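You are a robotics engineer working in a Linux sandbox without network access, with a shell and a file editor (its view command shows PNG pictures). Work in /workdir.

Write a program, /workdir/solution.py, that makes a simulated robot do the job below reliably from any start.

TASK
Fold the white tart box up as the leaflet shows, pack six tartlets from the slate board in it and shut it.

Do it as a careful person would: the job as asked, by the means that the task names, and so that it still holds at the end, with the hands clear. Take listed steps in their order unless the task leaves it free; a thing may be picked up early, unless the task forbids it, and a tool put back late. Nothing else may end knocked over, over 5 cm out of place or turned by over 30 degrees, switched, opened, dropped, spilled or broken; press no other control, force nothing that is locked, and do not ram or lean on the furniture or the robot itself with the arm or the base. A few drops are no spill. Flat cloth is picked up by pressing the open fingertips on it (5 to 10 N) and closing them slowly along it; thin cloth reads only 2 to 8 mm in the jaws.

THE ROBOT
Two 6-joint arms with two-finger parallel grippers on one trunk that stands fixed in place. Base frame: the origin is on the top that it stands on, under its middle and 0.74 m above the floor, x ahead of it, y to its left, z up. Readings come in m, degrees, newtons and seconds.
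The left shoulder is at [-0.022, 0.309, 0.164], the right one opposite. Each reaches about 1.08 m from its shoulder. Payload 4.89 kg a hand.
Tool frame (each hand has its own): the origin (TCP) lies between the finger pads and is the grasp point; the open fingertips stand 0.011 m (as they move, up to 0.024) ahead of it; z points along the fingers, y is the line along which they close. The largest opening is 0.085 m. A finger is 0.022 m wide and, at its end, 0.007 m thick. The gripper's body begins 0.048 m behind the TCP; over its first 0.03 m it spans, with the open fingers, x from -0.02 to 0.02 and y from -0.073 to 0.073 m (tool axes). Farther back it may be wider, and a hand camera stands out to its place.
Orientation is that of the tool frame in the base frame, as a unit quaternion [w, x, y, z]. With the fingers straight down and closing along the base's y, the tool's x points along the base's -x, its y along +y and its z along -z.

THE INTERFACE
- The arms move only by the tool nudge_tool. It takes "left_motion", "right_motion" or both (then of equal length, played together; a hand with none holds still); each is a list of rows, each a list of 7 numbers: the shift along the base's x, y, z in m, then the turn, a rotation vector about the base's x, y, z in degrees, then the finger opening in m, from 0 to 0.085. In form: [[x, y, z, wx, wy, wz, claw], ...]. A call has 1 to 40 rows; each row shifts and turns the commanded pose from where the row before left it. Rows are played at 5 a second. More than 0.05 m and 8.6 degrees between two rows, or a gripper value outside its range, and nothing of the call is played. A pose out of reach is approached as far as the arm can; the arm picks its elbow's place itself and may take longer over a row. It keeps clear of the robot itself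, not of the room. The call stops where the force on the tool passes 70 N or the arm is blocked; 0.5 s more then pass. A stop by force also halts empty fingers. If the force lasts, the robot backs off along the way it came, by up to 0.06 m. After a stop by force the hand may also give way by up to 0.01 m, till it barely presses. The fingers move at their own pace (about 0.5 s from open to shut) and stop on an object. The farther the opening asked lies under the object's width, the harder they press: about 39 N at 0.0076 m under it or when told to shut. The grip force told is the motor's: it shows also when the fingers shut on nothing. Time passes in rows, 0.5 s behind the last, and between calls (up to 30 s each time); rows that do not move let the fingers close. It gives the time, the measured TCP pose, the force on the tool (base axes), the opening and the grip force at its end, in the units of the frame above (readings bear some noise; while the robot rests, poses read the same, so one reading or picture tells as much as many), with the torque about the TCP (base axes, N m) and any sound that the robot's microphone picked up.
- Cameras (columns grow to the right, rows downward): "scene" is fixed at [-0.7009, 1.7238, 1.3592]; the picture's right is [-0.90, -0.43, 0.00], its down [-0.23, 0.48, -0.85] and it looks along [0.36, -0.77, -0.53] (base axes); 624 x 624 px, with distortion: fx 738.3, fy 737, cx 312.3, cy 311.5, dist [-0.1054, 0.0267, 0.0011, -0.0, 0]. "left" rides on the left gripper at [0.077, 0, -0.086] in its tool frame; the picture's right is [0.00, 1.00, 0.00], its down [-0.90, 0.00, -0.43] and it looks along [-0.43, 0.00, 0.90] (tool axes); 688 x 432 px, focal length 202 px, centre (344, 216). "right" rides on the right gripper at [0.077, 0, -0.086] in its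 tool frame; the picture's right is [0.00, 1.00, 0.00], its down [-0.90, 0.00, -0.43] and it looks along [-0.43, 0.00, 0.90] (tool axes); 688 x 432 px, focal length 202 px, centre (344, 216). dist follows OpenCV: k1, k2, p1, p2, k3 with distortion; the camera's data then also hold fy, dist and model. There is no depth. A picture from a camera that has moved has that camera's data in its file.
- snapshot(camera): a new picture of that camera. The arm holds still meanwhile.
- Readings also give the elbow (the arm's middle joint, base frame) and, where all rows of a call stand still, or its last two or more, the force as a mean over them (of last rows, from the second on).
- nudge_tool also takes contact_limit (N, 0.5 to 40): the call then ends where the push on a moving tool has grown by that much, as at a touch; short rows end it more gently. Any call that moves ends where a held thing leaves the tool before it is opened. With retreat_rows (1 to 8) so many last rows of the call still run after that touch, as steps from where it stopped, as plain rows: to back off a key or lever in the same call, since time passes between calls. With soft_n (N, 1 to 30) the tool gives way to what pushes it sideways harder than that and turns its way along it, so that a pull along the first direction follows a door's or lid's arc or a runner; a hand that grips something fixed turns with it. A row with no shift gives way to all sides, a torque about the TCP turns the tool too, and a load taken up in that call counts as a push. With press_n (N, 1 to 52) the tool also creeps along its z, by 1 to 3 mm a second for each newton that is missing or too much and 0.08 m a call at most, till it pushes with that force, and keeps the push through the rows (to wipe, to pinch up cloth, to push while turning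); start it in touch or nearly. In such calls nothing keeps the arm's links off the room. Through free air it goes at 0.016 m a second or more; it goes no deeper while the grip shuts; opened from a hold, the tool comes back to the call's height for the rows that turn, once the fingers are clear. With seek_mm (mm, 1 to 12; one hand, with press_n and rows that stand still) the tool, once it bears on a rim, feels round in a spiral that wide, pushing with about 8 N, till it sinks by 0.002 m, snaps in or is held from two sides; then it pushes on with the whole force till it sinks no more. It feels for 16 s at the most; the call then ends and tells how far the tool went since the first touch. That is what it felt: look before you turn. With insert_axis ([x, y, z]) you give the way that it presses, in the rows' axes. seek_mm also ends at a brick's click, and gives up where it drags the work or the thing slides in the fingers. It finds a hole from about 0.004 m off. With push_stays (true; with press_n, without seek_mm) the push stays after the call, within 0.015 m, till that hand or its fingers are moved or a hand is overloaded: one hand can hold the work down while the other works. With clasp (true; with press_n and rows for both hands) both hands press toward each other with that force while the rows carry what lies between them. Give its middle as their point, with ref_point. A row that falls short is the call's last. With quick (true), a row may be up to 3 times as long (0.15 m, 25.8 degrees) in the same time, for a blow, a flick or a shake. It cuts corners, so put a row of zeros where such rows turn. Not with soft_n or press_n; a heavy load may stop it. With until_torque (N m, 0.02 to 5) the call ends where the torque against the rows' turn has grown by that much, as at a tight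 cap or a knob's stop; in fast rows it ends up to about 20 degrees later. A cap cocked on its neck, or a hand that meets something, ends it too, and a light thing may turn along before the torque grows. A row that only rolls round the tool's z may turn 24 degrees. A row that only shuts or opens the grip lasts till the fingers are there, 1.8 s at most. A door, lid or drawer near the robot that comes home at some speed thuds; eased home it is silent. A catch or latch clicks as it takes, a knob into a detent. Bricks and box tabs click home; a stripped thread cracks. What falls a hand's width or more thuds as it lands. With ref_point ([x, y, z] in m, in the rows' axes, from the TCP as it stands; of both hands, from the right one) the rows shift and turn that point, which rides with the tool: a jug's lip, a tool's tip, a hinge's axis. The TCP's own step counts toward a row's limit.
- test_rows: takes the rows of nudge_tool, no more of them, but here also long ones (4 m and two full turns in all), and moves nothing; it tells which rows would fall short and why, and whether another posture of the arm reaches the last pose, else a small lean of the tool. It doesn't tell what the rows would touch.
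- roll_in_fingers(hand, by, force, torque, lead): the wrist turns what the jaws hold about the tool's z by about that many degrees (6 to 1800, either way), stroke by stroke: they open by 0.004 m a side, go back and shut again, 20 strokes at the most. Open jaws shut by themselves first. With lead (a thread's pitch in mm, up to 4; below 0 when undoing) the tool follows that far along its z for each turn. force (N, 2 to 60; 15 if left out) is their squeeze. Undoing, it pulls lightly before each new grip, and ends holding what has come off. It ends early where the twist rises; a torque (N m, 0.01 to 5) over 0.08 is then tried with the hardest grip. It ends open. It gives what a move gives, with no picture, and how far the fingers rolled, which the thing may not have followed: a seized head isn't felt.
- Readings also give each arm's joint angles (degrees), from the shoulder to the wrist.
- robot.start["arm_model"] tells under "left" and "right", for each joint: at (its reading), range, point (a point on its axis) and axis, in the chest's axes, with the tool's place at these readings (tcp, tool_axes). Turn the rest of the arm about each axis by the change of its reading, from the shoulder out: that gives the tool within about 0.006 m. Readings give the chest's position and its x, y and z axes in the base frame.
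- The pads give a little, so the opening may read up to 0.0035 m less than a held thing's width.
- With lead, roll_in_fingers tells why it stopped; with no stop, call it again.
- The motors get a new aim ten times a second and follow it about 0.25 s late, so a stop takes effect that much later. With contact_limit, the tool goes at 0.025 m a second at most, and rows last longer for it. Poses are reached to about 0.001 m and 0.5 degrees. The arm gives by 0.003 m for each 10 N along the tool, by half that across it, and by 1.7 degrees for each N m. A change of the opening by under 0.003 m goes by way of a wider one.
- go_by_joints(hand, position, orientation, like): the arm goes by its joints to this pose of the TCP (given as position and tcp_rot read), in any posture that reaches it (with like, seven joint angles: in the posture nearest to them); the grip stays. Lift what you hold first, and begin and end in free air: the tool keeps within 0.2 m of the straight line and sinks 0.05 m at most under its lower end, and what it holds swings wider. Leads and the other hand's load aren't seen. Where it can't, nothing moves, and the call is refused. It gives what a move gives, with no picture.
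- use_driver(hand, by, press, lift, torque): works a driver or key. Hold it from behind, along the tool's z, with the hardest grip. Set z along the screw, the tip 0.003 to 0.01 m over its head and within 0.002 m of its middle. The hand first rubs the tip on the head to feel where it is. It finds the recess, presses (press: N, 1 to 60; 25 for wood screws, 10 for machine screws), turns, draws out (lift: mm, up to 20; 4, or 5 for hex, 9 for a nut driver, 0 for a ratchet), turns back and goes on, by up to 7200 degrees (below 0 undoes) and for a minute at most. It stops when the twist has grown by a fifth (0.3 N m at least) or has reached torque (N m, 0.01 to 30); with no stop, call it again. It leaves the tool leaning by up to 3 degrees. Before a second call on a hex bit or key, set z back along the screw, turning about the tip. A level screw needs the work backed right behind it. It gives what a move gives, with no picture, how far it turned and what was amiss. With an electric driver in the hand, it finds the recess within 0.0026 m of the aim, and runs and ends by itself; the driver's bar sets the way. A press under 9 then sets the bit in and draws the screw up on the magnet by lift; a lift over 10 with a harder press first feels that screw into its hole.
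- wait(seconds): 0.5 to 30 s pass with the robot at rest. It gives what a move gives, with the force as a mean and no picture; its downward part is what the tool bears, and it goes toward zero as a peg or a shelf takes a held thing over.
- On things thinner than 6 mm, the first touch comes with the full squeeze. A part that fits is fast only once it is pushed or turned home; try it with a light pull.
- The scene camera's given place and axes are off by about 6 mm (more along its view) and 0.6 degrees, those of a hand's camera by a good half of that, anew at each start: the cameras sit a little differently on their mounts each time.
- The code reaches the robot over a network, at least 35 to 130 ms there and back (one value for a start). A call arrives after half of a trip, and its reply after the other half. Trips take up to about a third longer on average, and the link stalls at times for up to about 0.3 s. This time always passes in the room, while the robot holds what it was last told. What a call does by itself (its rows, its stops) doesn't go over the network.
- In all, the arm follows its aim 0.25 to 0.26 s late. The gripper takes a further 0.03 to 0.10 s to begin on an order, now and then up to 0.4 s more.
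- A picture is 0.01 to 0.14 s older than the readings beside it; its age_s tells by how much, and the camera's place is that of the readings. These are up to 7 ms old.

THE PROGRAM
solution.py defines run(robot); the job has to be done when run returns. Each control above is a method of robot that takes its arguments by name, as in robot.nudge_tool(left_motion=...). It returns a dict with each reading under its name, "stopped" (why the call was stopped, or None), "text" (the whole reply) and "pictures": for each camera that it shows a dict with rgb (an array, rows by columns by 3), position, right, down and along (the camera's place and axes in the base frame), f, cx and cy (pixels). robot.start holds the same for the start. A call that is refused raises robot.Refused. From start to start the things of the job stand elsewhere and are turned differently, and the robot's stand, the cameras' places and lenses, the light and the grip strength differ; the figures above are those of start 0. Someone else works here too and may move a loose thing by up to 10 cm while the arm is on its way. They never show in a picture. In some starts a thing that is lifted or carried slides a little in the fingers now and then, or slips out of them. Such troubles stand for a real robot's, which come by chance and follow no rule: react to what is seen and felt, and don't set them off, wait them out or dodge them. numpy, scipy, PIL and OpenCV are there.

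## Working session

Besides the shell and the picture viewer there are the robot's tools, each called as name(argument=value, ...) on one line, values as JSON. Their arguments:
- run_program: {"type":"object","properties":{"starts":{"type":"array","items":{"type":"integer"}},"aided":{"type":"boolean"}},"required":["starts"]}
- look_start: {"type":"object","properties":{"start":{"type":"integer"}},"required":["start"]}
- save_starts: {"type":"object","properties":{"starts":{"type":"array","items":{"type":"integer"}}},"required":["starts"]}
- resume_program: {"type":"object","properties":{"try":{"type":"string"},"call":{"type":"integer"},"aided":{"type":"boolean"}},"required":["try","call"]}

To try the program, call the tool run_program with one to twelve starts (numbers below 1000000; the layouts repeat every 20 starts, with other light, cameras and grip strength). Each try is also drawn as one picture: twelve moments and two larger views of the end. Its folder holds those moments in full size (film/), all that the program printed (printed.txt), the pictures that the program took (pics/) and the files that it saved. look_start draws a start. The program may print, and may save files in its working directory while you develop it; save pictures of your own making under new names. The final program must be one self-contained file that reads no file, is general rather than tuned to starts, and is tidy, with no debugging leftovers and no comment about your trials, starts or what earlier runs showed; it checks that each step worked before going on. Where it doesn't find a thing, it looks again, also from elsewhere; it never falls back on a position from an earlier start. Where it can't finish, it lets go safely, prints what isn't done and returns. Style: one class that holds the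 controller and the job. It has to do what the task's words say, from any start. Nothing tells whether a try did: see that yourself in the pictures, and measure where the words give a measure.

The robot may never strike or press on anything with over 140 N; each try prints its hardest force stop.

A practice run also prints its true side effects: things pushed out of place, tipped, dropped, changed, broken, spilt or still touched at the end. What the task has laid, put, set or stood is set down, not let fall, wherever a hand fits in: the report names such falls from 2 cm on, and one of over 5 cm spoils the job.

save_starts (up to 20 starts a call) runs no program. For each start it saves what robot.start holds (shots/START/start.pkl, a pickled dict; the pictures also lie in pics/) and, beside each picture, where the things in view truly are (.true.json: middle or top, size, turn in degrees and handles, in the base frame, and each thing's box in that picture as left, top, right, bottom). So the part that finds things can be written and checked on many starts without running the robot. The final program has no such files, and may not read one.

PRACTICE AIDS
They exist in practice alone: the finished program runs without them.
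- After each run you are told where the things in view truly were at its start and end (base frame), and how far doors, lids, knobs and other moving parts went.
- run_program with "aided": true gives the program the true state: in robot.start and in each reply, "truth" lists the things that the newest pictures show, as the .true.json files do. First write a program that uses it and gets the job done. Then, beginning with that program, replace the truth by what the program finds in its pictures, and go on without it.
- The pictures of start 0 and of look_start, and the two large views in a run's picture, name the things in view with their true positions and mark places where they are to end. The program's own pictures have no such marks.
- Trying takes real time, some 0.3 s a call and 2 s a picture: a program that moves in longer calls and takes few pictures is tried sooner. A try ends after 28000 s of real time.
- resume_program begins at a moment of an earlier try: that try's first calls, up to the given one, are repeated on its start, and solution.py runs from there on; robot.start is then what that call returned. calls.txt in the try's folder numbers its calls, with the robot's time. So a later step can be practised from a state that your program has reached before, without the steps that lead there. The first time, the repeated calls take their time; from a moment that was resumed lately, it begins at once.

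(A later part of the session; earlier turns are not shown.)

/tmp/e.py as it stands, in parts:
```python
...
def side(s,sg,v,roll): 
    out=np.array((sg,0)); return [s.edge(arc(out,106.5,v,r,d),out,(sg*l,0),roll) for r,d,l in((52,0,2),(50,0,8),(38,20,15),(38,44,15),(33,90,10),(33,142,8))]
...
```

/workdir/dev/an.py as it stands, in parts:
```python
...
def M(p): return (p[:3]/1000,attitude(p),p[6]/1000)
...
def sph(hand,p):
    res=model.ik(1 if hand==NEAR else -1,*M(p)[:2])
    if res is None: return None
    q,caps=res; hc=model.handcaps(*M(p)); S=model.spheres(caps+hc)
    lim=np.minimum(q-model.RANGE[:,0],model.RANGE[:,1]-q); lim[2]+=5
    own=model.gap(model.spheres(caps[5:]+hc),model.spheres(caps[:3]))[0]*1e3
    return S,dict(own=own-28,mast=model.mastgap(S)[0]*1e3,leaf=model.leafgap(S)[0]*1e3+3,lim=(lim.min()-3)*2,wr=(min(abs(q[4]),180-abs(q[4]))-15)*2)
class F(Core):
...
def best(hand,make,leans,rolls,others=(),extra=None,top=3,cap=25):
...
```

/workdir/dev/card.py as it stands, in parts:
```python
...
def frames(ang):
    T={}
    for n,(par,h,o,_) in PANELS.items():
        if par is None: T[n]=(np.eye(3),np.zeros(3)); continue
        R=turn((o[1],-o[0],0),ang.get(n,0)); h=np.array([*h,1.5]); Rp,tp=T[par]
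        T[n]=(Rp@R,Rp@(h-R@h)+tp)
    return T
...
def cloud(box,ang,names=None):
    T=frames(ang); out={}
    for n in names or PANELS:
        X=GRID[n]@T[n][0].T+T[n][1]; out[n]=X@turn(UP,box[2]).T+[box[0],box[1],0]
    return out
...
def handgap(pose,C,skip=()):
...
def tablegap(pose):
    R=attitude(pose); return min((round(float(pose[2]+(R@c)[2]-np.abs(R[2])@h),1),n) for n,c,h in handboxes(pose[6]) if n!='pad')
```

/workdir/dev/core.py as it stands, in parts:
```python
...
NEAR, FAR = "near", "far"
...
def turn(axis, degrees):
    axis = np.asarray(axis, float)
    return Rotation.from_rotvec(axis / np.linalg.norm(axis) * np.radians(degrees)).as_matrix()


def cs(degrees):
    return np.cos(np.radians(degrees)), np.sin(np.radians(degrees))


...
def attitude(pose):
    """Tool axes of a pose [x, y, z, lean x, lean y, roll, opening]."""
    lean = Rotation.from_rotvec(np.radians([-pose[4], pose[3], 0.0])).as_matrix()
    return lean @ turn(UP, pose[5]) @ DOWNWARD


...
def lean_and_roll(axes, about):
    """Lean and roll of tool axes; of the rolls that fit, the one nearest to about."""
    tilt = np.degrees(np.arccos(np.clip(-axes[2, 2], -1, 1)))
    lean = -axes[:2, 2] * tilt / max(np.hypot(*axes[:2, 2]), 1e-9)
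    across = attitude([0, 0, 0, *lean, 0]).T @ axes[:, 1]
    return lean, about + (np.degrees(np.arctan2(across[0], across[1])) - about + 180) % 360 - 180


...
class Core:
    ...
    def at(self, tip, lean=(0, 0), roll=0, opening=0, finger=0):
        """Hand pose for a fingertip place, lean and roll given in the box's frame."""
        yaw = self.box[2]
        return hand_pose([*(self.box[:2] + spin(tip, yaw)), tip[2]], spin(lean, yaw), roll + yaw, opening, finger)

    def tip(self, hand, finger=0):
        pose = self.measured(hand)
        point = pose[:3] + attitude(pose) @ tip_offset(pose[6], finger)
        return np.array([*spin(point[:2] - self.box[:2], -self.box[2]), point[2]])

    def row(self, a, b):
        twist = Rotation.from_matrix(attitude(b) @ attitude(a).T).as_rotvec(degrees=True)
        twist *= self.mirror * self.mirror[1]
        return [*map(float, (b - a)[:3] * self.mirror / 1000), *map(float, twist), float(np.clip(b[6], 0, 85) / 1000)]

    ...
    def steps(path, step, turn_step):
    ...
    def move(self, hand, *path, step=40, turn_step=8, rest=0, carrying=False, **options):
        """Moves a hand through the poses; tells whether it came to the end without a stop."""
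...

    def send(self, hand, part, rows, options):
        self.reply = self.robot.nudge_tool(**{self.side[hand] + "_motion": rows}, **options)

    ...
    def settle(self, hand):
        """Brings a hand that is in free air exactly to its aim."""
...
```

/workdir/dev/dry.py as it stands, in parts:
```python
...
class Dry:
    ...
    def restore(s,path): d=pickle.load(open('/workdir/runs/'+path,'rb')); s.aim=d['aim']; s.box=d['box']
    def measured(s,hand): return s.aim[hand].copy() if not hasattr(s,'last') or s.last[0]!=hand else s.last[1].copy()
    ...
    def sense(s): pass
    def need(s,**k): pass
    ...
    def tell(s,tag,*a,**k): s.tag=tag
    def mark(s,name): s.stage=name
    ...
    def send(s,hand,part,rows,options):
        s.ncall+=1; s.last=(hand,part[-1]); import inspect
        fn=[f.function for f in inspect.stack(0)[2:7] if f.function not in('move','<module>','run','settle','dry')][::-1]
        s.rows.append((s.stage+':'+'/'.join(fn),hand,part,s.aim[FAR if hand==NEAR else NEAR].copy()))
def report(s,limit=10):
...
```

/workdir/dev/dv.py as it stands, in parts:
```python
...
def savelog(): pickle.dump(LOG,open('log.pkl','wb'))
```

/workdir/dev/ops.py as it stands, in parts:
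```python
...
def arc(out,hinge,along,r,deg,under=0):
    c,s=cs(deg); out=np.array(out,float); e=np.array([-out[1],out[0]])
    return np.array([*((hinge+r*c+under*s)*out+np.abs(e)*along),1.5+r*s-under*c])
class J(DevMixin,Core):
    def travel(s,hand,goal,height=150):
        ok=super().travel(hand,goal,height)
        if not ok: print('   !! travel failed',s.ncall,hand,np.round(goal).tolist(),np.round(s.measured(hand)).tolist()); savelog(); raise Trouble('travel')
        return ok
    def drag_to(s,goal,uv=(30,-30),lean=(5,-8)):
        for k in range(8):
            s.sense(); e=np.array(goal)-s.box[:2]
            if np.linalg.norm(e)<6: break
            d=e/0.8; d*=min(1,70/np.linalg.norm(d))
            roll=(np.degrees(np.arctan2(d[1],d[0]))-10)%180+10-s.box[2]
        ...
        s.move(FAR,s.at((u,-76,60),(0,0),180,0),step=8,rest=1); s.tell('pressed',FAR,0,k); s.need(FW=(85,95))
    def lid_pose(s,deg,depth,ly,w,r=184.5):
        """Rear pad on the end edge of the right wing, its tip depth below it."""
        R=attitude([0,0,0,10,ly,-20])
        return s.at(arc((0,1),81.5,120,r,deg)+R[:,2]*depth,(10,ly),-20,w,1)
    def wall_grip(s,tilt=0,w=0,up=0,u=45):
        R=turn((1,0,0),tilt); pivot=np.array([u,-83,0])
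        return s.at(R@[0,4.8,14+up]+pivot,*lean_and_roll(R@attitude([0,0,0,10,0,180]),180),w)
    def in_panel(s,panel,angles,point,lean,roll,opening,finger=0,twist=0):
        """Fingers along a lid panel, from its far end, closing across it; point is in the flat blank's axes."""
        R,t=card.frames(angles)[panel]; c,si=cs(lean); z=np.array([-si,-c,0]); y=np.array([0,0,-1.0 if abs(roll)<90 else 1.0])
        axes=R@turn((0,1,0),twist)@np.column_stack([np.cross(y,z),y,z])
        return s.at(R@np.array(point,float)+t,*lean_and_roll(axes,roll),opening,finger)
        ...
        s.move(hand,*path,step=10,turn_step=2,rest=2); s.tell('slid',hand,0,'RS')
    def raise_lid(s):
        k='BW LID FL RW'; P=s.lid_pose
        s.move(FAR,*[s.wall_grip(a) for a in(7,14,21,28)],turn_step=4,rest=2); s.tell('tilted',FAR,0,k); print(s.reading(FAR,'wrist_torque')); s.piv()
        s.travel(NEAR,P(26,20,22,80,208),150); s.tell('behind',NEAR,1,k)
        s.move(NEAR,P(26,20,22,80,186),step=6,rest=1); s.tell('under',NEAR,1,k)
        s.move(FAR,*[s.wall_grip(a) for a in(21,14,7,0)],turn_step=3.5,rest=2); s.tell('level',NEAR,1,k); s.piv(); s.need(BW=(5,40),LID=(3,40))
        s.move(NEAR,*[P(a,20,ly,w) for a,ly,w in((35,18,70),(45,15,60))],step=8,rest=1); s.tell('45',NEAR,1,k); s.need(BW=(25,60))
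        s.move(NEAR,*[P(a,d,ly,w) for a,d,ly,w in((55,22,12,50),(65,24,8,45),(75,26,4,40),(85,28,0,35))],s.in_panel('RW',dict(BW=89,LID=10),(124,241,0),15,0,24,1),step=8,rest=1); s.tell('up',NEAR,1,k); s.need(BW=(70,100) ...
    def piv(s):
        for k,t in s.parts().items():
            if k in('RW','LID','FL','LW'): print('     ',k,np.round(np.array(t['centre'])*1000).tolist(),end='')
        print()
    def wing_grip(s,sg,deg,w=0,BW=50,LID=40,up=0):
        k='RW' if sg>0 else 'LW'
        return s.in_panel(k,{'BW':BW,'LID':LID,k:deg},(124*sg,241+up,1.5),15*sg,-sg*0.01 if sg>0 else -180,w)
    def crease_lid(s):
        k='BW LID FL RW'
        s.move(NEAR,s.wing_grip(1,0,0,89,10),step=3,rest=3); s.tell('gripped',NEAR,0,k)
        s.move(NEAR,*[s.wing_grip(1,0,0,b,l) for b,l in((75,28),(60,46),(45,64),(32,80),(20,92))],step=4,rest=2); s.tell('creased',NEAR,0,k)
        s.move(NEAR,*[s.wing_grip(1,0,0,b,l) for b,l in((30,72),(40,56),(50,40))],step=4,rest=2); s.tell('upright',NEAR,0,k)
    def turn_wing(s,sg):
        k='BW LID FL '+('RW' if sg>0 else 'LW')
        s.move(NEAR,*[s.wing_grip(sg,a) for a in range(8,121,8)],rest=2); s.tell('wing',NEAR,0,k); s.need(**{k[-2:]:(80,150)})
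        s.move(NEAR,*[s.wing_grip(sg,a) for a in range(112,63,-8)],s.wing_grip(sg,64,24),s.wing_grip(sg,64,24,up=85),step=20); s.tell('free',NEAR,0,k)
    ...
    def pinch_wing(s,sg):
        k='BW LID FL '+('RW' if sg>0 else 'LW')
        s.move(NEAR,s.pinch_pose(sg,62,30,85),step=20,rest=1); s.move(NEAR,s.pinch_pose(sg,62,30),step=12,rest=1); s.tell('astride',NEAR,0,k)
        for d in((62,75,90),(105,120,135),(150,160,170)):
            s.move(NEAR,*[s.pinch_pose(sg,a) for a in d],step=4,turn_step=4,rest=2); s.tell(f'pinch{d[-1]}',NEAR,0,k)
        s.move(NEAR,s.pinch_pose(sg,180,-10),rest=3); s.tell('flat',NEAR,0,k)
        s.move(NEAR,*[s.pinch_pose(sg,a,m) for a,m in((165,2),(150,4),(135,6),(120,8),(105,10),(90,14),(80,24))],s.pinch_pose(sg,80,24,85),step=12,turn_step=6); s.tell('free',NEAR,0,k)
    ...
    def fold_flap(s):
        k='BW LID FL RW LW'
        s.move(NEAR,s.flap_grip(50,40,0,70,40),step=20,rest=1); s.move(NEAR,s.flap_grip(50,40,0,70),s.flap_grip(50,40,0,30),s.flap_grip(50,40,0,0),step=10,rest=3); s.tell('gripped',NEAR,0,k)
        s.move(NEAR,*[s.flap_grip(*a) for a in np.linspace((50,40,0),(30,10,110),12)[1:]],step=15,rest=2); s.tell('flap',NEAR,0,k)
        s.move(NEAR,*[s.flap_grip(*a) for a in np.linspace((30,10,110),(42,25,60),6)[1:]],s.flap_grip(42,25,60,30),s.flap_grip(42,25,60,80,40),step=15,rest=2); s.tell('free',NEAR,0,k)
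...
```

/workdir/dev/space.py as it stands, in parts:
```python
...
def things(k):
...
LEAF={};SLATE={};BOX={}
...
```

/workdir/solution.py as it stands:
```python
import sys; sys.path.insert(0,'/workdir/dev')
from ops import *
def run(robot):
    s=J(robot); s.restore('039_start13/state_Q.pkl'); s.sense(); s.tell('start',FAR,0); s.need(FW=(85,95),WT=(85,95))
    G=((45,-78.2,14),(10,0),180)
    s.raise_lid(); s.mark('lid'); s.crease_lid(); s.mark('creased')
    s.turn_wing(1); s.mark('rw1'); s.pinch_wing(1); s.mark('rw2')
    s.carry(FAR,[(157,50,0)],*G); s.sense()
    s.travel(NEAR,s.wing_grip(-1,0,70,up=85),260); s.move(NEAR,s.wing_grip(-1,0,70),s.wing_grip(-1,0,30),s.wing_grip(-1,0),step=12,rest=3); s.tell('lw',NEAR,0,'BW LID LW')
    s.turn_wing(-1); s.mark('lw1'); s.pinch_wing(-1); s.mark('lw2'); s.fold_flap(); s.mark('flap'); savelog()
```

View /workdir/runs/042_start13/film.png

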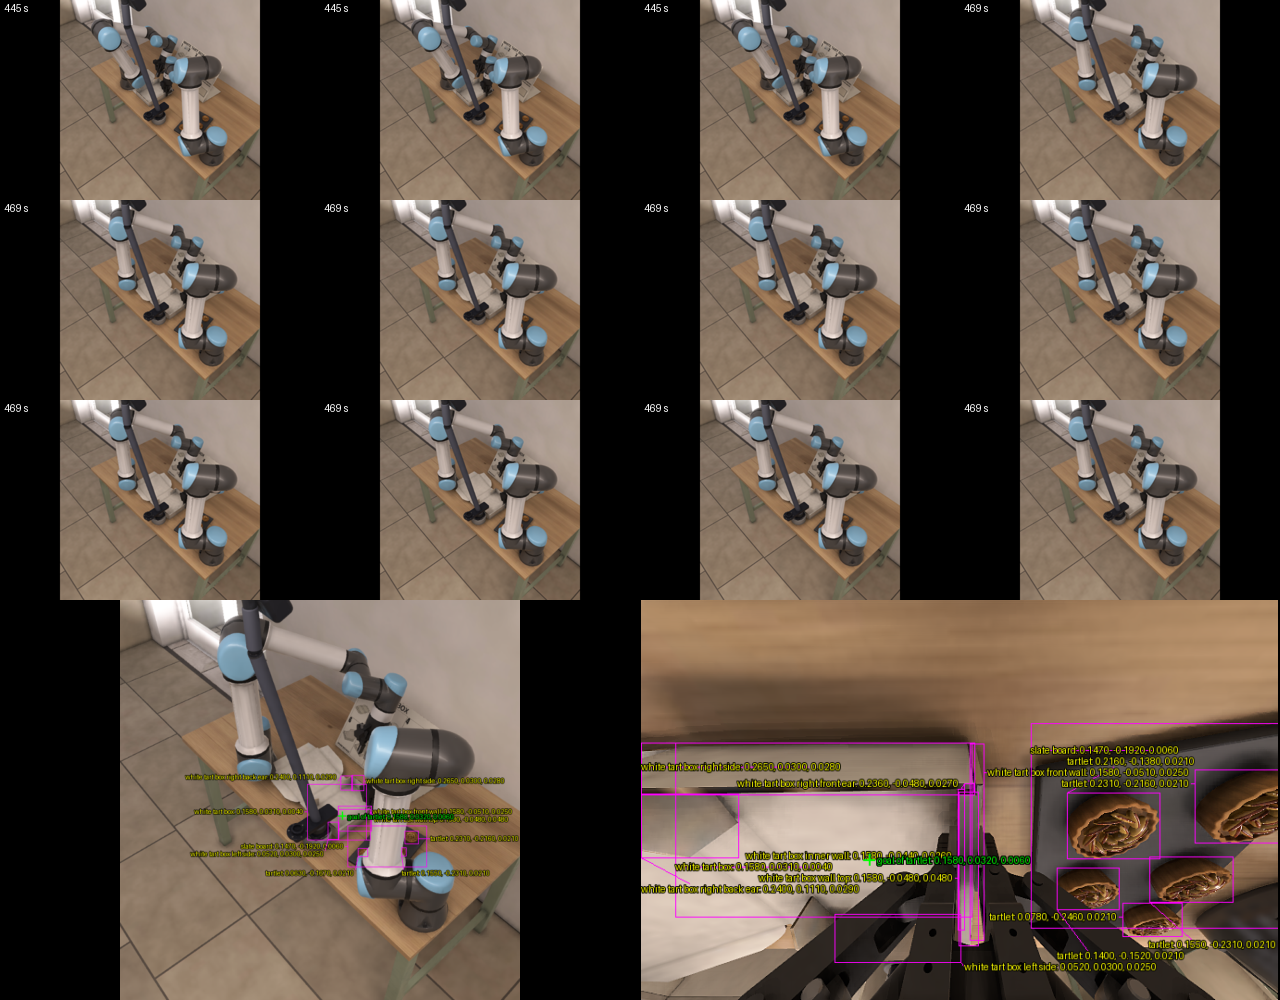

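```bash
cd /workdir; cat dev/model.py dev/an.py dev/space.py
```

```text
from lib import *
RANGE=np.array([[-170,170],[-95,112],[2,164],[-66,273],[-170,170],[-175,175]],float)
MIR=np.diag([1.,-1,1])
def ik(side,p,R,flip=1):
    """side +1 left, -1 right. returns q (6, deg), key points dict or None"""
    if side<0: p=MIR@p; R=MIR@R@MIR
    b=np.array([0.06,0.42,0.164]); a=R[:,2]; w=p-0.242*a; d=w-b; rho=np.hypot(d[0],d[1])
    if rho<0.135: return None
    phi=np.arctan2(d[1],d[0])+np.arcsin(0.134/rho)
    f=np.array([np.cos(phi),np.sin(phi),0]); n=np.array([-f[1],f[0],0])
    e=np.cross(a,n)
    if np.linalg.norm(e)<1e-6: return None
    e=flip*unit(e); w1=w-0.1*e
    r,h=(w1-b)@f,w1[2]-b[2]; L=np.hypot(r,h)
    c3=(L*L-0.425**2-0.392**2)/(2*0.425*0.392)
    if abs(c3)>1: return None
    q3=np.arccos(c3); q2=np.arctan2(r,h)-np.arctan2(0.392*np.sin(q3),0.425+0.392*np.cos(q3))
    q4=np.degrees(q2+q3-np.arctan2(e@f,e[2]))+90; q4=(q4+76)%360-76
    q5=180-np.degrees(np.arctan2(a@np.cross(n,e),a@n)); q5=(q5+180)%360-180
    q6=np.degrees(np.arctan2(-R[:,0]@np.cross(-a,e),-R[:,0]@e))
    q=np.array([-np.degrees(phi),np.degrees(q2),np.degrees(q3),q4,q5,q6])
    S=b-0.138*n; E=S+0.425*(np.sin(q2)*f+np.cos(q2)*EZ)
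    caps=[(b*[1,1,0]+[0,0,0.03],b+[0,0,0.02],0.07),(b,S-0.01*n,0.06),(S,E,0.055),(E-0.01*n,E+0.131*n,0.06),
          (E+0.131*n,w1+0.127*n,0.042),(w1+0.145*n,w1,0.042),(w1-0.015*e,w,0.042),(w-0.015*a,p-0.11*a,0.04)]
    if side<0: caps=[(MIR@x,MIR@y,r) for x,y,r in caps]
    return q,caps
def handcaps(p,R,w):
    t=tipdepth(w); T=lambda x,y,z: p+R@np.array([x,y,z])
    out=[]
    ky=0.054+0.015*w/0.085; kz=-0.067-0.018*(w/0.085)**1.3
    for s in(1,-1):
        out+=[(T(0,s*(w/2+0.004),t-0.009),T(0,s*(w/2+0.006),t-0.04),0.0095),(T(0,s*(w/2+0.021),t-0.052),T(0,s*(ky-0.004),kz),0.013)]
    out+=[(T(0,0,-0.07),T(0,0,-0.1),0.03),(T(0.083,0,-0.1),T(0.04,0,-0.12),0.018),(T(-0.04,0,-0.095),T(-0.04,0,-0.115),0.018)]
    return out
def spheres(caps):
    P=[];Rr=[];I=[]
    for i,(x,y,r) in enumerate(caps):
        k=max(2,int(np.linalg.norm(y-x)/(0.7*r))+2)
        P.append(np.linspace(x,y,k));Rr+= [r]*k; I+=[i]*k
    return np.vstack(P),np.array(Rr),np.array(I)
def gap(A,B):
    D=np.linalg.norm(A[0][:,None]-B[0][None],axis=2)-A[1][:,None]-B[1][None]
    i,j=np.unravel_index(D.argmin(),D.shape); return D[i,j],A[2][i],B[2][j]
def mastgap(S):
    P,r,I=S; rr=np.hypot(P[:,0],P[:,1])
    g1=np.hypot(np.maximum(rr-0.06,0),np.maximum(P[:,2]-0.105,0))-r
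    g2=rr-0.03-r
    g=np.minimum(g1,g2); i=g.argmin(); return g[i],I[i]
def leafgap(S):
    P,r,I=S; G=[]
    for sg,x0,ymax in((1,0.284+0.1*np.clip(P[:,1]-0.134,-0.2,0.06),0.44),(-1,-0.072+0*P[:,1],0.24),(-1,-0.088+0*P[:,1],0.36)):
        n=unit([-0.91*sg,0,0.42]); d=P.copy(); d[:,0]-=x0; up=d@unit([0.42*sg,0,0.91]); side=np.maximum(P[:,1]-ymax,0)
        if LEAFSIDE*sg<0: continue
        G.append(np.sqrt(np.maximum(d@n,0)**2+np.maximum(up-0.29,0)**2+side**2)+np.minimum(d@n,0)*(up<0.29)*(side==0)-r)
    g=np.min(G,0); i=g.argmin(); return g[i],I[i]
LEAFSIDE=0
def margins(near=None,far=None):
    out={};SS={}
    for nm,s,pose in(('N',1,near),('F',-1,far)):
        if pose is None: continue
        res=ik(s,pose[0],pose[1])
        if res is None: out[nm]='NOIK'; continue
        q,caps=res; hc=handcaps(*pose[:3]); SS[nm]=spheres(caps+hc)
        own=gap(spheres(caps[5:]+hc),spheres(caps[:3])); m=mastgap(SS[nm]); l=leafgap(SS[nm])
        lim=np.minimum(q-RANGE[:,0],RANGE[:,1]-q)
        out[nm]=f"q{np.round(q).astype(int).tolist()}{'!' if lim.min()<3 else ''} own {own[0]*1e3:.0f}({own[1]+5},{own[2]}) mast {m[0]*1e3:.0f}({m[1]}) leaf {l[0]*1e3:.0f}({l[1]})"
    if len(SS)==2: g=gap(SS['N'],SS['F']); out['NF']=f"{g[0]*1e3:.0f}({g[1]},{g[2]})"
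    return ' '.join(f'{k}:{v}' for k,v in out.items())
def bp(c,yaw):
    B=rot(EZ,yaw); c=np.array([*c,0.])
    def wp(tip,R,w,f=0):
        Rw=B@R; return (c+B@(np.array(tip,float)/1000)-Rw@np.array([0,f*w/2,tipdepth(w)]),Rw,w)
    return wp
import sys; sys.path.insert(0,'/workdir/dev')
from core import *; import model, pickle
def M(p): return (p[:3]/1000,attitude(p),p[6]/1000)
def mg(near=None,far=None): return model.margins(None if near is None else M(near),None if far is None else M(far))
if __name__=='__main__':
    L=pickle.load(open(sys.argv[1]+'/log.pkl','rb')); calls=[int(a) for a in sys.argv[2:]]
    for st,n,h,part,other,box in L:
        if n in calls:
            for i in sorted({len(part)//3,2*len(part)//3,len(part)-1}):
                p=part[i]; print(n,i,h,np.round(p).astype(int).tolist(),mg(p,other) if h==NEAR else mg(other,p))
import card
def sph(hand,p):
    res=model.ik(1 if hand==NEAR else -1,*M(p)[:2])
    if res is None: return None
    q,caps=res; hc=model.handcaps(*M(p)); S=model.spheres(caps+hc)
    lim=np.minimum(q-model.RANGE[:,0],model.RANGE[:,1]-q); lim[2]+=5
    own=model.gap(model.spheres(caps[5:]+hc),model.spheres(caps[:3]))[0]*1e3
    return S,dict(own=own-28,mast=model.mastgap(S)[0]*1e3,leaf=model.leafgap(S)[0]*1e3+3,lim=(lim.min()-3)*2,wr=(min(abs(q[4]),180-abs(q[4]))-15)*2)
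class F(Core):
    def __init__(s,box): s.box=np.array(box,float)
def best(hand,make,leans,rolls,others=(),extra=None,top=3,cap=25):
    res=[]
    O=[sph(FAR if hand==NEAR else NEAR,o)[0] for o in others]
    for l in leans:
        for r in rolls:
            worst={}
            for i,p in enumerate(make(l,r)):
                x=sph(hand,p)
                if x is None: worst={'ik':-999}; break
                S,m=x
                if O: m['NF']=min(model.gap(S,o)[0]*1e3 for o in O)-8
                if extra and min(m.values())>-10: m.update(extra(i,p))
                for k,v in m.items(): worst[k]=min(worst.get(k,999),v)
                if min(worst.values())<-25: break
            res.append((min(min(worst.values()),cap)-0.05*np.hypot(*l),l,r,{k:round(v) for k,v in worst.items() if v<40}))
    res.sort(key=lambda x:-x[0]); return [(l,r,m) for _,l,r,m in res[:top]]
LEANS=[(a,b) for a in range(-30,31,10) for b in range(-30,31,10) if np.hypot(a,b)<37]
def earpath(s,sg,end,l,roll,z):
    out=[]
    for deg in(-25,20,60,100,145):
        c,si=cs(deg); along=np.array([-sg*si,end*c]); back=np.array([sg*c,end*si]); b=spin(back,-roll)
        half=1.5+abs(b[0])*11+abs(b[1])*11
        out.append(s.at((*(np.array([106.5*sg,78.2*end])+along*32+back*half),z),l,roll))
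    return out
ROLLS={NEAR:(45,0,-45,-90,-135,-180),FAR:(-45,0,45,90,135,180)}
def holder(s,hand,others,uvs,C,top=2):
    res=[]
    for uv in uvs:
        for l,r,m in best(hand,lambda l,r:[s.at((*uv,3),l,r)],LEANS,ROLLS[hand],others,extra=lambda i,p:{'card':card.handgap(p,C,skip=[('*','pad'),('base','plate'),('FW','plate'),('WT','plate'),('IW','plate'),('BW','plate')])[0]*2},top=1):
            res.append((min(list(m.values())+[25])-0.05*np.hypot(*l),uv,l,r,m))
    res.sort(key=lambda x:-x[0]); return [x[1:] for x in res[:top]]

def earpose(s,sg,end,deg,lean,roll,z=14,r=30):
    R=attitude([0,0,0,*lean,roll]); rise=(46-z)/-R[2,2]
    corners=np.array([R@[x,y*(7 if h==0 else 12),-h] for x in(-11,11) for y in(-1,1) for h in(0,8,rise)])
    c,si=cs(deg); along=np.array([-sg*si,end*c]); back=np.array([sg*c,end*si])
    depth=corners[:,:2]@back; wgt=np.exp(-(depth-depth.min())/2); touch=wgt@corners[:,:2]/wgt.sum()
    return s.at((*(np.array([106.5*sg,78.2*end])+along*(r-touch@along)+back*(1.5-depth.min())),z),lean,roll)
import sys; sys.path.insert(0,'/workdir/dev')
from an import *
import json,glob,cv2,re
def things(k):
    T={}
    fs=glob.glob(f'/workdir/shots/{k}/pics/*.true.json')
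    for f in fs:
        for t in json.load(open(f))['things']: T[(t['name'],tuple(t['centre']) if t['name']=='tartlet' else 0)]=t
    for f in glob.glob(f'/workdir/runs/014_start{k}/*.pkl'):
        r=pickle.load(open(f,'rb'))
        if isinstance(r,dict):
            for t in r.get('truth',[]): T[(t['name'],tuple(t['centre']) if t['name']=='tartlet' else 0)]=t
    return T
def rect(t,m):
    a,b=np.array(t['size'][:2])*500
    return np.array([(np.array(t['centre'][:2])*1000+spin(p,t['yaw']))*[1,m] for p in((a,b),(-a,b),(-a,-b),(a,-b))])
LEAF={};SLATE={};BOX={}
for k in range(20):
    T=things(k); m=-1 if k in(5,7,9,15) else 1
    if ('tart box leaflet',0) in T: LEAF[k]=rect(T['tart box leaflet',0],m)
    if ('slate board',0) in T: SLATE[k]=rect(T['slate board',0],m)
    if ('white tart box',0) in T:
        t=T['white tart box',0]; BOX[k]=np.array([t['centre'][0]*1000,t['centre'][1]*1000*m,t['yaw'] if m>0 else (360-t['yaw'])%360-180])
def draw(boxes,out='/tmp/a.png',ang={}):
    im=np.full((900,800,3),255,np.uint8); px=lambda P:np.round((np.array(P)[...,:2]*[1,-1]+[280,600])).astype(np.int32)
    for k,r in LEAF.items(): cv2.polylines(im,[px(r)],1,(0,0,255) if k in(5,7,9,15) else (0,140,255)); 
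    for k,r in SLATE.items(): cv2.polylines(im,[px(r)],1,(90,90,90))
    for c,r in(((0,0),45),((60,420),70),((60,420),235)): cv2.circle(im,tuple(map(int,px(c))),r,(0,0,0))
    for b,col in zip(boxes,[(255,0,0),(0,150,0),(200,0,200)]*9):
        T=card.frames(ang)
        for n,p in card.PANELS.items():
            X=np.array([[*q,1.5] for q in p[3]])@T[n][0].T+T[n][1]; cv2.polylines(im,[px([spin(x,b[2])+b[:2] for x in X])],1,col)
    cv2.imwrite(out,im)
if __name__=='__main__':
    print(sorted(LEAF),sorted(SLATE),{k:np.round(v).astype(int).tolist() for k,v in BOX.items()})
    draw([np.array([105,175,22.]),np.array([108,205,-12.])],ang=dict(RS=79,LS=79))
```

```bash
cd /workdir; cat > /tmp/f1.py <<'E'
import sys; sys.path.insert(0,'/workdir/dev')
from an import *
from ops import arc
s=F((157,28,0))
def armcard(S,C):
    P,r,I=S; m=I<8; best=(999,)
    for n,X in C.items():
        D=np.linalg.norm(P[m][:,None]*1e3-X[None,::3],axis=2)-r[m][:,None]*1e3
        if D.min()<best[0]: best=(round(D.min()),n,int(I[m][np.unravel_index(D.argmin(),D.shape)[0]]))
    return best
def lidp(deg,depth,lean,roll,w):
    R=attitude([0,0,0,*lean,roll]); return s.at(arc((0,1),81.5,120,184.5,deg)+R[:,2]*depth,lean,roll,w,np.sign(R[1,1]))
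def wall(tip,lean,roll,tilt):
    R=turn((1,0,0),tilt); pv=np.array([0,-83,0]); return s.at(R@(np.array(tip)-pv)+pv,*lean_and_roll(R@attitude([0,0,0,*lean,roll]),roll),8)
for roll in(-20,160):
  for lx in(-10,0,10,20):
    for ly in(10,15,22):
        x=sph(FAR,lidp(26,20,(lx,ly),roll,80)); print(roll,lx,ly,None if x is None else {k:round(v) for k,v in x[1].items() if v<30})
res=[]
for flx in(0,10,20):
  path=[sph(FAR,lidp(d,20,(flx,ly),-20,w)) for d,ly,w in((26,15,80),(45,15,60),(65,8,45),(88,0,30))]
  if None in path: continue
  for tip,rolls in[((u,-78,14),(0,-180)) for u in(-60,-30,0,40)]+[((-106.5,v,14),(-90,85)) for v in(-50,0)]+[((106.5,v,14),(-90,85)) for v in(-50,0)]:
    for roll in rolls:
      for l in range(-40,41,10):
        lean=(l,0) if tip[1]==-78 else (0,l); w={}
        for tilt in(0,28):
            x=sph(NEAR,wall(tip,lean,roll,tilt))
            if x is None: w={'ik':-999}; break
            m=dict(x[1]); m['NF']=min(model.gap(x[0],p[0])[0]*1e3-8 for p in (path if tilt==0 else path[:1]))
            for k,v in m.items(): w[k]=min(w.get(k,999),v)
        res.append((round(min(w.values())),flx,tip,roll,lean,{k:round(v) for k,v in w.items() if v<30}))
res.sort(key=lambda r:-r[0])
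for r in res[:12]: print(r)
E
python /tmp/f1.py
```

```text
-20 -10 10 {'leaf': 9}
-20 -10 15 {'mast': 28, 'leaf': 8}
-20 -10 22 {'mast': 11, 'leaf': 7}
-20 0 10 {'leaf': 12}
-20 0 15 {'mast': 28, 'leaf': 11}
-20 0 22 {'mast': 13, 'leaf': 10}
-20 10 10 {'leaf': 15}
-20 10 15 {'leaf': 14}
-20 10 22 {'mast': 18, 'leaf': 13}
-20 20 10 {'leaf': 17}
-20 20 15 {'leaf': 17}
-20 20 22 {'mast': 27, 'leaf': 16}
160 -10 10 {'leaf': 9}
160 -10 15 {'mast': 28, 'leaf': 8}
160 -10 22 {'mast': 11, 'leaf': 7}
160 0 10 {'leaf': 12}
160 0 15 {'mast': 28, 'leaf': 11}
160 0 22 {'mast': 13, 'leaf': 10}
160 10 10 {'leaf': -4}
160 10 15 {'leaf': -3}
160 10 22 {'mast': 18, 'leaf': -1}
160 20 10 {'leaf': -23}
160 20 15 {'leaf': -22}
160 20 22 {'mast': 27, 'leaf': -21}
(-5, 20, (40, -78, 14), 0, (-20, 0), {'mast': 7, 'leaf': 20, 'NF': -5})
(-5, 20, (40, -78, 14), -180, (-20, 0), {'mast': 7, 'leaf': 20, 'NF': -5})
(-8, 20, (-60, -78, 14), 0, (0, 0), {'mast': 1, 'leaf': 19, 'NF': -8})
(-8, 20, (-60, -78, 14), -180, (0, 0), {'mast': 1, 'leaf': 19, 'NF': -8})
(-9, 20, (0, -78, 14), 0, (-10, 0), {'mast': 3, 'leaf': 20, 'NF': -9})
(-9, 20, (0, -78, 14), -180, (-10, 0), {'mast': 11, 'leaf': 20, 'NF': -9})
(-11, 10, (-30, -78, 14), 0, (-10, 0), {'mast': -11, 'leaf': 19, 'NF': -11})
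(-11, 10, (-30, -78, 14), -180, (-10, 0), {'mast': -11, 'leaf': 19, 'NF': -11})
(-15, 20, (-30, -78, 14), 0, (-10, 0), {'mast': -11, 'leaf': 19, 'NF': -15})
(-15, 20, (-30, -78, 14), -180, (-10, 0), {'mast': -11, 'leaf': 19, 'NF': -15})
(-18, 0, (-106.5, -50, 14), -90, (0, -40), {'mast': -12, 'leaf': 21, 'NF': -18})
(-18, 0, (-106.5, -50, 14), 85, (0, -40), {'mast': -13, 'leaf': 21, 'lim': 2, 'NF': -18})
```

```bash
cd /workdir; python - <<'E'
import sys; sys.path.insert(0,'/workdir/dev')
from space import *
for k in range(20):
    T=things(k); t=T.get(('tart box leaflet',0))
    print(k,'leaf',None if k not in LEAF else np.round(LEAF[k]).astype(int).tolist(),'slate',None if k not in SLATE else np.round(SLATE[k][np.argsort(-SLATE[k][:,1])[:2]]).astype(int).tolist())
print(T.get(('tart box leaflet',0)))
E
```

```text
0 leaf [[511, -110], [504, 310], [311, 306], [318, -114]] slate None
1 leaf [[507, -96], [616, 310], [429, 360], [320, -46]] slate None
2 leaf [[490, -124], [606, 279], [420, 332], [304, -71]] slate [[-26, -99], [214, -103]]
3 leaf [[454, -95], [498, 323], [306, 343], [262, -75]] slate None
4 leaf [[610, -81], [595, 339], [402, 333], [417, -87]] slate None
5 leaf None slate [[212, -61], [301, -193]]
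6 leaf [[608, -6], [471, 391], [288, 328], [425, -69]] slate [[296, -128], [137, -142]]
7 leaf None slate [[281, -78], [41, -82]]
8 leaf [[498, -28], [542, 390], [350, 410], [306, -8]] slate None
9 leaf None slate [[26, -75], [262, -120]]
10 leaf [[562, -6], [562, 414], [368, 414], [368, -6]] slate None
11 leaf [[588, -107], [617, 312], [424, 325], [395, -94]] slate [[156, -69], [22, -156]]
12 leaf [[565, -133], [558, 287], [365, 283], [372, -137]] slate [[236, -61], [14, -151]]
13 leaf [[529, -112], [565, 307], [373, 324], [337, -95]] slate [[250, -91], [14, -136]]
14 leaf [[486, 15], [501, 435], [308, 441], [293, 21]] slate [[144, -76], [378, -130]]
15 leaf None slate [[140, -68], [-5, -136]]
16 leaf [[614, -106], [555, 310], [364, 284], [423, -132]] slate [[108, -90], [19, -222]]
17 leaf [[618, -81], [603, 339], [410, 333], [425, -87]] slate None
18 leaf [[597, -194], [619, 226], [427, 236], [405, -184]] slate [[71, -72], [306, -122]]
19 leaf [[504, -108], [519, 312], [326, 318], [311, -102]] slate None
{'name': 'tart box leaflet', 'centre': [0.415, 0.105, 0.133], 'size': [0.42, 0.193, 0.265], 'yaw': -92.0, 'tilt': 0, 'foot_top_z': [0.0, 0.265], 'box': [180, 0, 688, 141]}
```

```bash
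cd /workdir; python - <<'E'
t=open('dev/ops.py').read()
a=t.index("    def lid_pose"); b=t.index("    def wall_grip")
t=t[:a]+t[b:]
t=t.replace("def wall_grip(s,tilt=0,w=0,up=0,u=45):","def wall_grip(s,tilt=0,w=0,up=0):")
t=t.replace("R=turn((1,0,0),tilt); pivot=np.array([u,-83,0])\n        return s.at(R@[0,4.8,14+up]+pivot,*lean_and_roll(R@attitude([0,0,0,10,0,180]),180),w)",
 "R=turn((1,0,0),tilt); pivot=np.array([s.WG[0],-83,0])\n        return s.at(R@[0,4.8,14+up]+pivot,*lean_and_roll(R@attitude([0,0,0,s.WG[1],0,s.WG[2]]),s.WG[2]),w)")
t=t.replace("class J(DevMixin,Core):\n","class J(DevMixin,Core):\n    WG=(45,10,180)\n")
t=t.replace("R,t=card.frames(angles)[panel]; c,si=cs(lean);","R,t=card.frames(angles)[panel]; s.ang=angles; c,si=cs(lean);")
a=t.index("    def raise_lid"); b=t.index("    def piv")
t=t[:a]+'''    def side_grip(s,sg,tilt,BW,LID,psi,w,v=215,out=0):
        k='RW' if sg>0 else 'LW'
        return s.in_panel(k,dict(base=tilt,BW=BW,LID=LID),(sg*(np.interp(psi,[15,60],[124,113])+out),v,1.5),sg*psi,-0.01 if sg>0 else -180,w)
    def lid_path(s,sg):
        return [(28,-17,-10,90,10,215),(21,-4,-3,90,10,215),(14,8,4,88,10,215),(7,18,8,85,10,215),(0,28,10,80,10,215),(0,45,10,70,10,220),(0,60,10,55,10,228),(0,75,10,35,10,236),(0,89,10,15,10,241)]
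    def raise_lid(s,sg):
        k='BW LID FL '+('RW' if sg>0 else 'LW'); path=s.lid_path(sg); first=path[0][:4]
        s.move(FAR,*[s.wall_grip(a) for a in(7,14,21,28)],turn_step=4,rest=2); s.tell('tilted',FAR,0,k); s.piv()
        goal=s.side_grip(sg,*first,60,out=60); over=goal+[0,0,120,0,0,0,0]; top=np.array([*(goal[:2]*[0.3,0]+[0,150]),330,0,0,-90 if sg>0 else -140,60]) if sg<0 else np.array([330,150,300,0,0,0,60])
        s.travel(NEAR,top,top[2]); s.move(NEAR,over,goal,rest=1); s.settle(NEAR); s.tell('beside',NEAR,0,k)
        s.move(NEAR,s.side_grip(sg,*first,60),step=12,rest=1); s.move(NEAR,s.side_grip(sg,*first,10),rest=1); s.tell('slot',NEAR,0,k)
        s.move_both([s.side_grip(sg,*p) for p in path[1:5]],[s.wall_grip(p[0]) for p in path[1:5]],step=8,turn_step=3); s.tell('level',NEAR,0,k); s.need(BW=(15,45))
        s.move(NEAR,*[s.side_grip(sg,*p) for p in path[5:]],step=10,turn_step=5,rest=1); s.tell('up',NEAR,0,k); s.need(BW=(70,100))
'''+t[b:]
t=t.replace('''    def crease_lid(s):
        k='BW LID FL RW\'''','''    def crease_lid(s,sg):
        k='BW LID FL RW LW\'''').replace("s.wing_grip(1,0,0,","s.wing_grip(sg,0,0,")
open('dev/ops.py','w').write(t)
t=open('dev/card.py').read()
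t=t.replace("if par is None: T[n]=(np.eye(3),np.zeros(3)); continue","if par is None: R=turn((1,0,0),ang.get(n,0)); h=np.array([0,-83,0.]); T[n]=(R,h-R@h); continue")
open('dev/card.py','w').write(t)
t=open('dev/core.py').read()
t=t.replace('''    def send(self, hand, part, rows, options):''','''    def move_both(self, near_path, far_path, step=40, turn_step=8):
        """Moves both hands together through as many poses each."""
        poses = {NEAR: [self.aim[NEAR]], FAR: [self.aim[FAR]]}
        for goals in zip(near_path, far_path):
            count = max(len(self.steps([poses[hand][-1], goal], step, turn_step)) for hand, goal in zip(poses, goals))
            for hand, goal in zip(poses, goals):
                poses[hand] += list(np.linspace(poses[hand][-1], goal, count)[1:])
        rows = {hand: [self.row(a, b) for a, b in zip(part, part[1:])] for hand, part in poses.items()}
        self.send(NEAR, poses[NEAR], rows[NEAR], {self.side[FAR] + "_motion": rows[FAR]})
        for hand, part in poses.items():
            self.aim[hand] = np.append(self.measured(hand)[:6], part[-1][6]) if self.reply["stopped"] else part[-1]
        return not self.reply["stopped"]

    def send(self, hand, part, rows, options):''')
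open('dev/core.py','w').write(t)
E
cat > /tmp/f2.py <<'E'
import sys; sys.path.insert(0,'/workdir/dev')
from dry import *
from ops import J
class D(Dry,J): pass
def armcard(S,C):
    P,r,I=S; m=I<8; best=(999,)
    for n,X in C.items():
        D=np.linalg.norm(P[m][:,None]*1e3-X[None,::2],axis=2)-r[m][:,None]*1e3
        if D.min()<best[0]: best=(round(D.min()),n,int(I[m][np.unravel_index(D.argmin(),D.shape)[0]]))
    return best
for sg,box in((-1,(157,28,0)),(1,(200,70,-25))):
    model.LEAFSIDE=-sg; s=D(); s.box=np.array(box,float); print(sg)
    path=[(28,-17,-10,90,60,215,60)]+s.lid_path(sg)+[(0,b,l,15,0,241) for b,l in((60,46),(32,80),(20,92),(50,40))]
    for p in path:
        n=s.side_grip(sg,*p); f=s.wall_grip(p[0]); x=sph(NEAR,n); y=sph(FAR,f); C=card.cloud(s.box,s.ang,['BW','LID','FL','RW','LW'])
        q=model.ik(1,*M(n)[:2])[0]
        print(p,np.round(n).astype(int).tolist(),np.round(q).astype(int).tolist(),{k:round(v) for k,v in x[1].items() if v<30},{k:round(v) for k,v in y[1].items() if v<30},'NF',round(model.gap(x[0],y[0])[0]*1e3),armcard(x[0],C),card.tablegap(n)[0],card.handgap(n,C,skip=[('*','pad'),('*','plate')]))
E
python /tmp/f2.py
```

```text
-1
(28, -17, -10, 90, 60, 215, 60) [-35, 222, 89, -90, 0, -91, 60] [130, 27, 127, 64, 140, 89] {} {'leaf': -6, 'lim': 25} NF 344 (34, 'FL', 0) 18.6 (82.5, 'LW', 'knuckle')
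(28, -17, -10, 90, 10, 215) [20, 222, 89, -90, 0, -91, 10] [122, 24, 134, 68, 148, 89] {} {'leaf': -6, 'lim': 25} NF 310 (34, 'FL', 0) 25.1 (17.7, 'LW', 'knuckle')
(21, -4, -3, 90, 10, 215) [20, 227, 95, -90, 0, -104, 10] [123, 23, 135, 67, 147, 76] {} {'leaf': -4} NF 300 (31, 'FL', 0) 28.7 (17.7, 'LW', 'knuckle')
(14, 8, 4, 88, 10, 215) [20, 226, 97, -89, 3, -118, 10] [123, 21, 136, 68, 149, 63] {} {'leaf': -3} NF 286 (39, 'FL', 0) 32.5 (17.1, 'LW', 'knuckle')
(7, 18, 8, 85, 10, 215) [20, 225, 90, -87, 6, -127, 10] [124, 20, 138, 73, 150, 52] {'wr': 30} {'leaf': -2} NF 273 (47, 'FL', 0) 28.6 (16.4, 'LW', 'knuckle')
(0, 28, 10, 80, 10, 215) [20, 222, 80, -83, 12, -135, 10] [125, 18, 141, 82, 152, 41] {'lim': 29, 'wr': 25} {'leaf': 0} NF 260 (56, 'FL', 0) 23.5 (14.5, 'LW', 'knuckle')
(0, 45, 10, 70, 10, 220) [21, 200, 117, -72, 15, -155, 10] [122, 1, 146, 97, 154, -1] {'lim': 25, 'wr': 21} {'leaf': 0} NF 241 (61, 'LW', 7) 80.4 (10.3, 'LW', 'knuckle')
(0, 60, 10, 55, 10, 228) [23, 171, 149, -56, 13, -170, 10] [114, -14, 147, 118, 146, -47] {} {'leaf': 0} NF 224 (59, 'LW', 7) 125.3 (8.7, 'LW', 'knuckle')
(0, 75, 10, 35, 10, 236) [24, 132, 174, -35, 4, -178, 10] [98, -21, 140, 118, 125, -80] {} {'leaf': 0} NF 203 (68, 'LW', 7) 152.0 (15.5, 'LW', 'knuckle')
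(0, 89, 10, 15, 10, 241) [27, 89, 183, -15, -9, -181, 10] [84, -14, 127, 105, 106, -96] {'mast': -14} {'leaf': 0} NF 144 (55, 'FL', 7) 160.8 (18.5, 'LID', 'knuckle')
(0, 60, 46, 15, 0, 241) [27, 94, 173, -15, -16, -182, 0] [84, -10, 124, 100, 106, -96] {'mast': -25} {'leaf': 0} NF 137 (55, 'FL', 7) 151.0 (17.9, 'LID', 'knuckle')
(0, 32, 80, 15, 0, 241) [27, 96, 153, -15, -21, -183, 0] [85, -5, 123, 97, 107, -95] {'mast': -36} {'leaf': 0} NF 131 (55, 'FL', 7) 130.6 (17.9, 'LID', 'knuckle')
(0, 20, 92, 15, 0, 241) [27, 100, 144, -15, -21, -183, 0] [85, -5, 125, 99, 107, -95] {'mast': -34} {'leaf': 0} NF 135 (55, 'FL', 7) 122.1 (17.9, 'LID', 'knuckle')
(0, 50, 40, 15, 0, 241) [27, 139, 174, -15, 0, -180, 0] [82, -29, 138, 112, 105, -98] {} {'leaf': 0} NF 193 (55, 'FL', 7) 154.3 (17.9, 'LID', 'knuckle')
1
(28, -17, -10, 90, 60, 215, 60) [456, 165, 89, 82, -38, -114, 60] [19, 58, 62, 31, 96, -89] {} {'own': 24, 'lim': 21} NF 240 (70, 'LW', 0) 18.6 (82.5, 'RW', 'knuckle')
(28, -17, -10, 90, 10, 215) [406, 188, 89, 82, -38, -114, 10] [19, 52, 76, 38, 96, -89] {} {'own': 24, 'lim': 21} NF 257 (69, 'RW', 7) 25.1 (17.7, 'RW', 'knuckle')
(21, -4, -3, 90, 10, 215) [408, 192, 95, 82, -38, -101, 10] [18, 51, 76, 37, 97, -76] {} {} NF 250 (68, 'LW', 0) 28.7 (17.7, 'RW', 'knuckle')
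(14, 8, 4, 88, 10, 215) [408, 192, 97, 82, -35, -87, 10] [18, 50, 77, 38, 95, -64] {} {} NF 233 (69, 'LW', 0) 32.5 (17.1, 'RW', 'knuckle')
(7, 18, 8, 85, 10, 215) [407, 191, 90, 82, -31, -78, 10] [17, 50, 78, 40, 94, -57] {} {} NF 206 (68, 'RW', 7) 28.6 (16.4, 'RW', 'knuckle')
(0, 28, 10, 80, 10, 215) [406, 188, 80, 80, -25, -70, 10] [16, 48, 80, 44, 91, -53] {} {} NF 181 (67, 'RW', 7) 23.5 (14.5, 'RW', 'knuckle')
(0, 45, 10, 70, 10, 220) [396, 168, 117, 72, -17, -50, 10] [16, 39, 84, 49, 87, -36] {} {} NF 177 (62, 'RW', 7) 80.4 (10.3, 'RW', 'knuckle')
(0, 60, 10, 55, 10, 228) [382, 143, 149, 56, -11, -35, 10] [19, 27, 90, 60, 84, -20] {} {} NF 154 (58, 'LW', 2) 125.3 (8.7, 'RW', 'knuckle')
(0, 75, 10, 35, 10, 236) [365, 108, 174, 34, -11, -27, 10] [25, 14, 98, 77, 86, -3] {} {} NF 108 (66, 'RW', 7) 152.0 (15.5, 'RW', 'knuckle')
(0, 89, 10, 15, 10, 241) [344, 70, 183, 10, -14, -24, 10] [37, 6, 106, 95, 95, 14] {} {} NF 47 (55, 'FL', 7) 160.8 (18.5, 'LID', 'knuckle')
(0, 60, 46, 15, 0, 241) [346, 75, 173, 7, -21, -23, 0] [39, 8, 105, 94, 101, 18] {} {} NF 49 (55, 'FL', 7) 151.0 (17.9, 'LID', 'knuckle')
(0, 32, 80, 15, 0, 241) [347, 77, 153, 5, -26, -22, 0] [41, 11, 105, 95, 106, 22] {} {} NF 38 (55, 'FL', 7) 130.6 (17.9, 'LID', 'knuckle')
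(0, 20, 92, 15, 0, 241) [349, 81, 144, 5, -26, -22, 0] [41, 12, 106, 97, 106, 22] {} {} NF 40 (55, 'FL', 7) 122.1 (17.9, 'LID', 'knuckle')
(0, 50, 40, 15, 0, 241) [365, 115, 174, 14, -6, -25, 0] [27, 2, 111, 98, 90, 2] {} {} NF 99 (55, 'FL', 7) 154.3 (17.9, 'LID', 'knuckle')
```

```bash
cd /workdir; python - <<'E'
t=open('dev/ops.py').read()
a=t.index("    def lid_path"); b=t.index("    def piv")
t=t[:a]+'''    def raise_lid(s,sg,station):
        k='BW LID FL '+('RW' if sg>0 else 'LW'); first=(28,-17,-10,90)
        s.move(FAR,*[s.wall_grip(a) for a in(7,14,21,28)],turn_step=4,rest=2); s.tell('tilted',FAR,0,k); s.piv()
        goal=s.side_grip(sg,*first,60,out=60); top=np.array([20 if sg<0 else 330,140,300,0,0,goal[5],60])
        s.travel(NEAR,top,top[2]); s.move(NEAR,goal+[0,0,110,0,0,0,0],goal,rest=1); s.settle(NEAR); s.tell('beside',NEAR,0,k)
        s.move(NEAR,s.side_grip(sg,*first,60),step=12,rest=1); s.move(NEAR,s.side_grip(sg,*first,10),rest=1); s.tell('slot',NEAR,0,k)
        path=((21,-4,-3,90),(14,8,4,88),(7,18,8,85),(0,28,10,80),(0,45,10,70))
        s.move_both([s.side_grip(sg,*p,10) for p in path],[s.wall_grip(p[0]) for p in path],step=10,turn_step=5); s.tell('level',NEAR,0,k); s.need(BW=(30,60))
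        near,far=[],[]
        for s.box,p in zip(np.linspace(s.box,station,5)[1:],((56,10,58,10,222),(67,10,45,10,229),(78,10,30,10,235),(89,8,15,10,241))):
            near.append(s.side_grip(sg,0,*p)); far.append(s.wall_grip())
        s.move_both(near,far,step=10,turn_step=5); s.tell('up',NEAR,0,k); s.need(BW=(70,100))
'''+t[b:]
t=t.replace("s.wing_grip(sg,0,0,89,10)","s.wing_grip(sg,0,0,89,8)").replace("((75,28),(60,46),(45,64),(32,80),(20,92))","((75,23),(60,39),(45,55),(30,71),(12,90))").replace("((30,72),(40,56),(50,40))","((25,72),(38,55),(50,40))")
open('dev/ops.py','w').write(t)
t=open('dev/dry.py').read()
t=t.replace("s.aim[FAR if hand==NEAR else NEAR].copy()))","s.aim[FAR if hand==NEAR else NEAR].copy()))")
open('dev/dry.py','w').write(t)
E
cat > solution.py <<'E'
import sys; sys.path.insert(0,'/workdir/dev')
from ops import *
def run(robot):
    s=J(robot); s.restore('039_start13/state_Q.pkl'); s.sense(); s.tell('start',FAR,0); s.need(FW=(85,95),WT=(85,95))
    s.raise_lid(-1,(157,52,0)); s.mark('lid'); s.crease_lid(-1); s.mark('creased')
    s.turn_wing(-1); s.mark('lw1'); s.pinch_wing(-1); s.mark('lw2')
    s.travel(NEAR,s.wing_grip(1,0,70,up=85),260); s.move(NEAR,s.wing_grip(1,0,70),s.wing_grip(1,0,30),s.wing_grip(1,0),step=12,rest=3); s.tell('rw',NEAR,0,'BW LID RW'); s.need(BW=(35,65))
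    s.turn_wing(1); s.mark('rw1'); s.pinch_wing(1); s.mark('rw2'); s.fold_flap(); s.mark('flap'); savelog()
E
python dev/dry.py 12
```

```text
:raise_lid far leaf -6 [206, -67, 35, 10, -28, 181, 0]
:raise_lid near leaf -195 [-30, 228, 89, -90, 2, -92, 60]
creased:turn_wing near mast 8 [44, 137, 174, -6, -14, -112, 0]
36 calls
```

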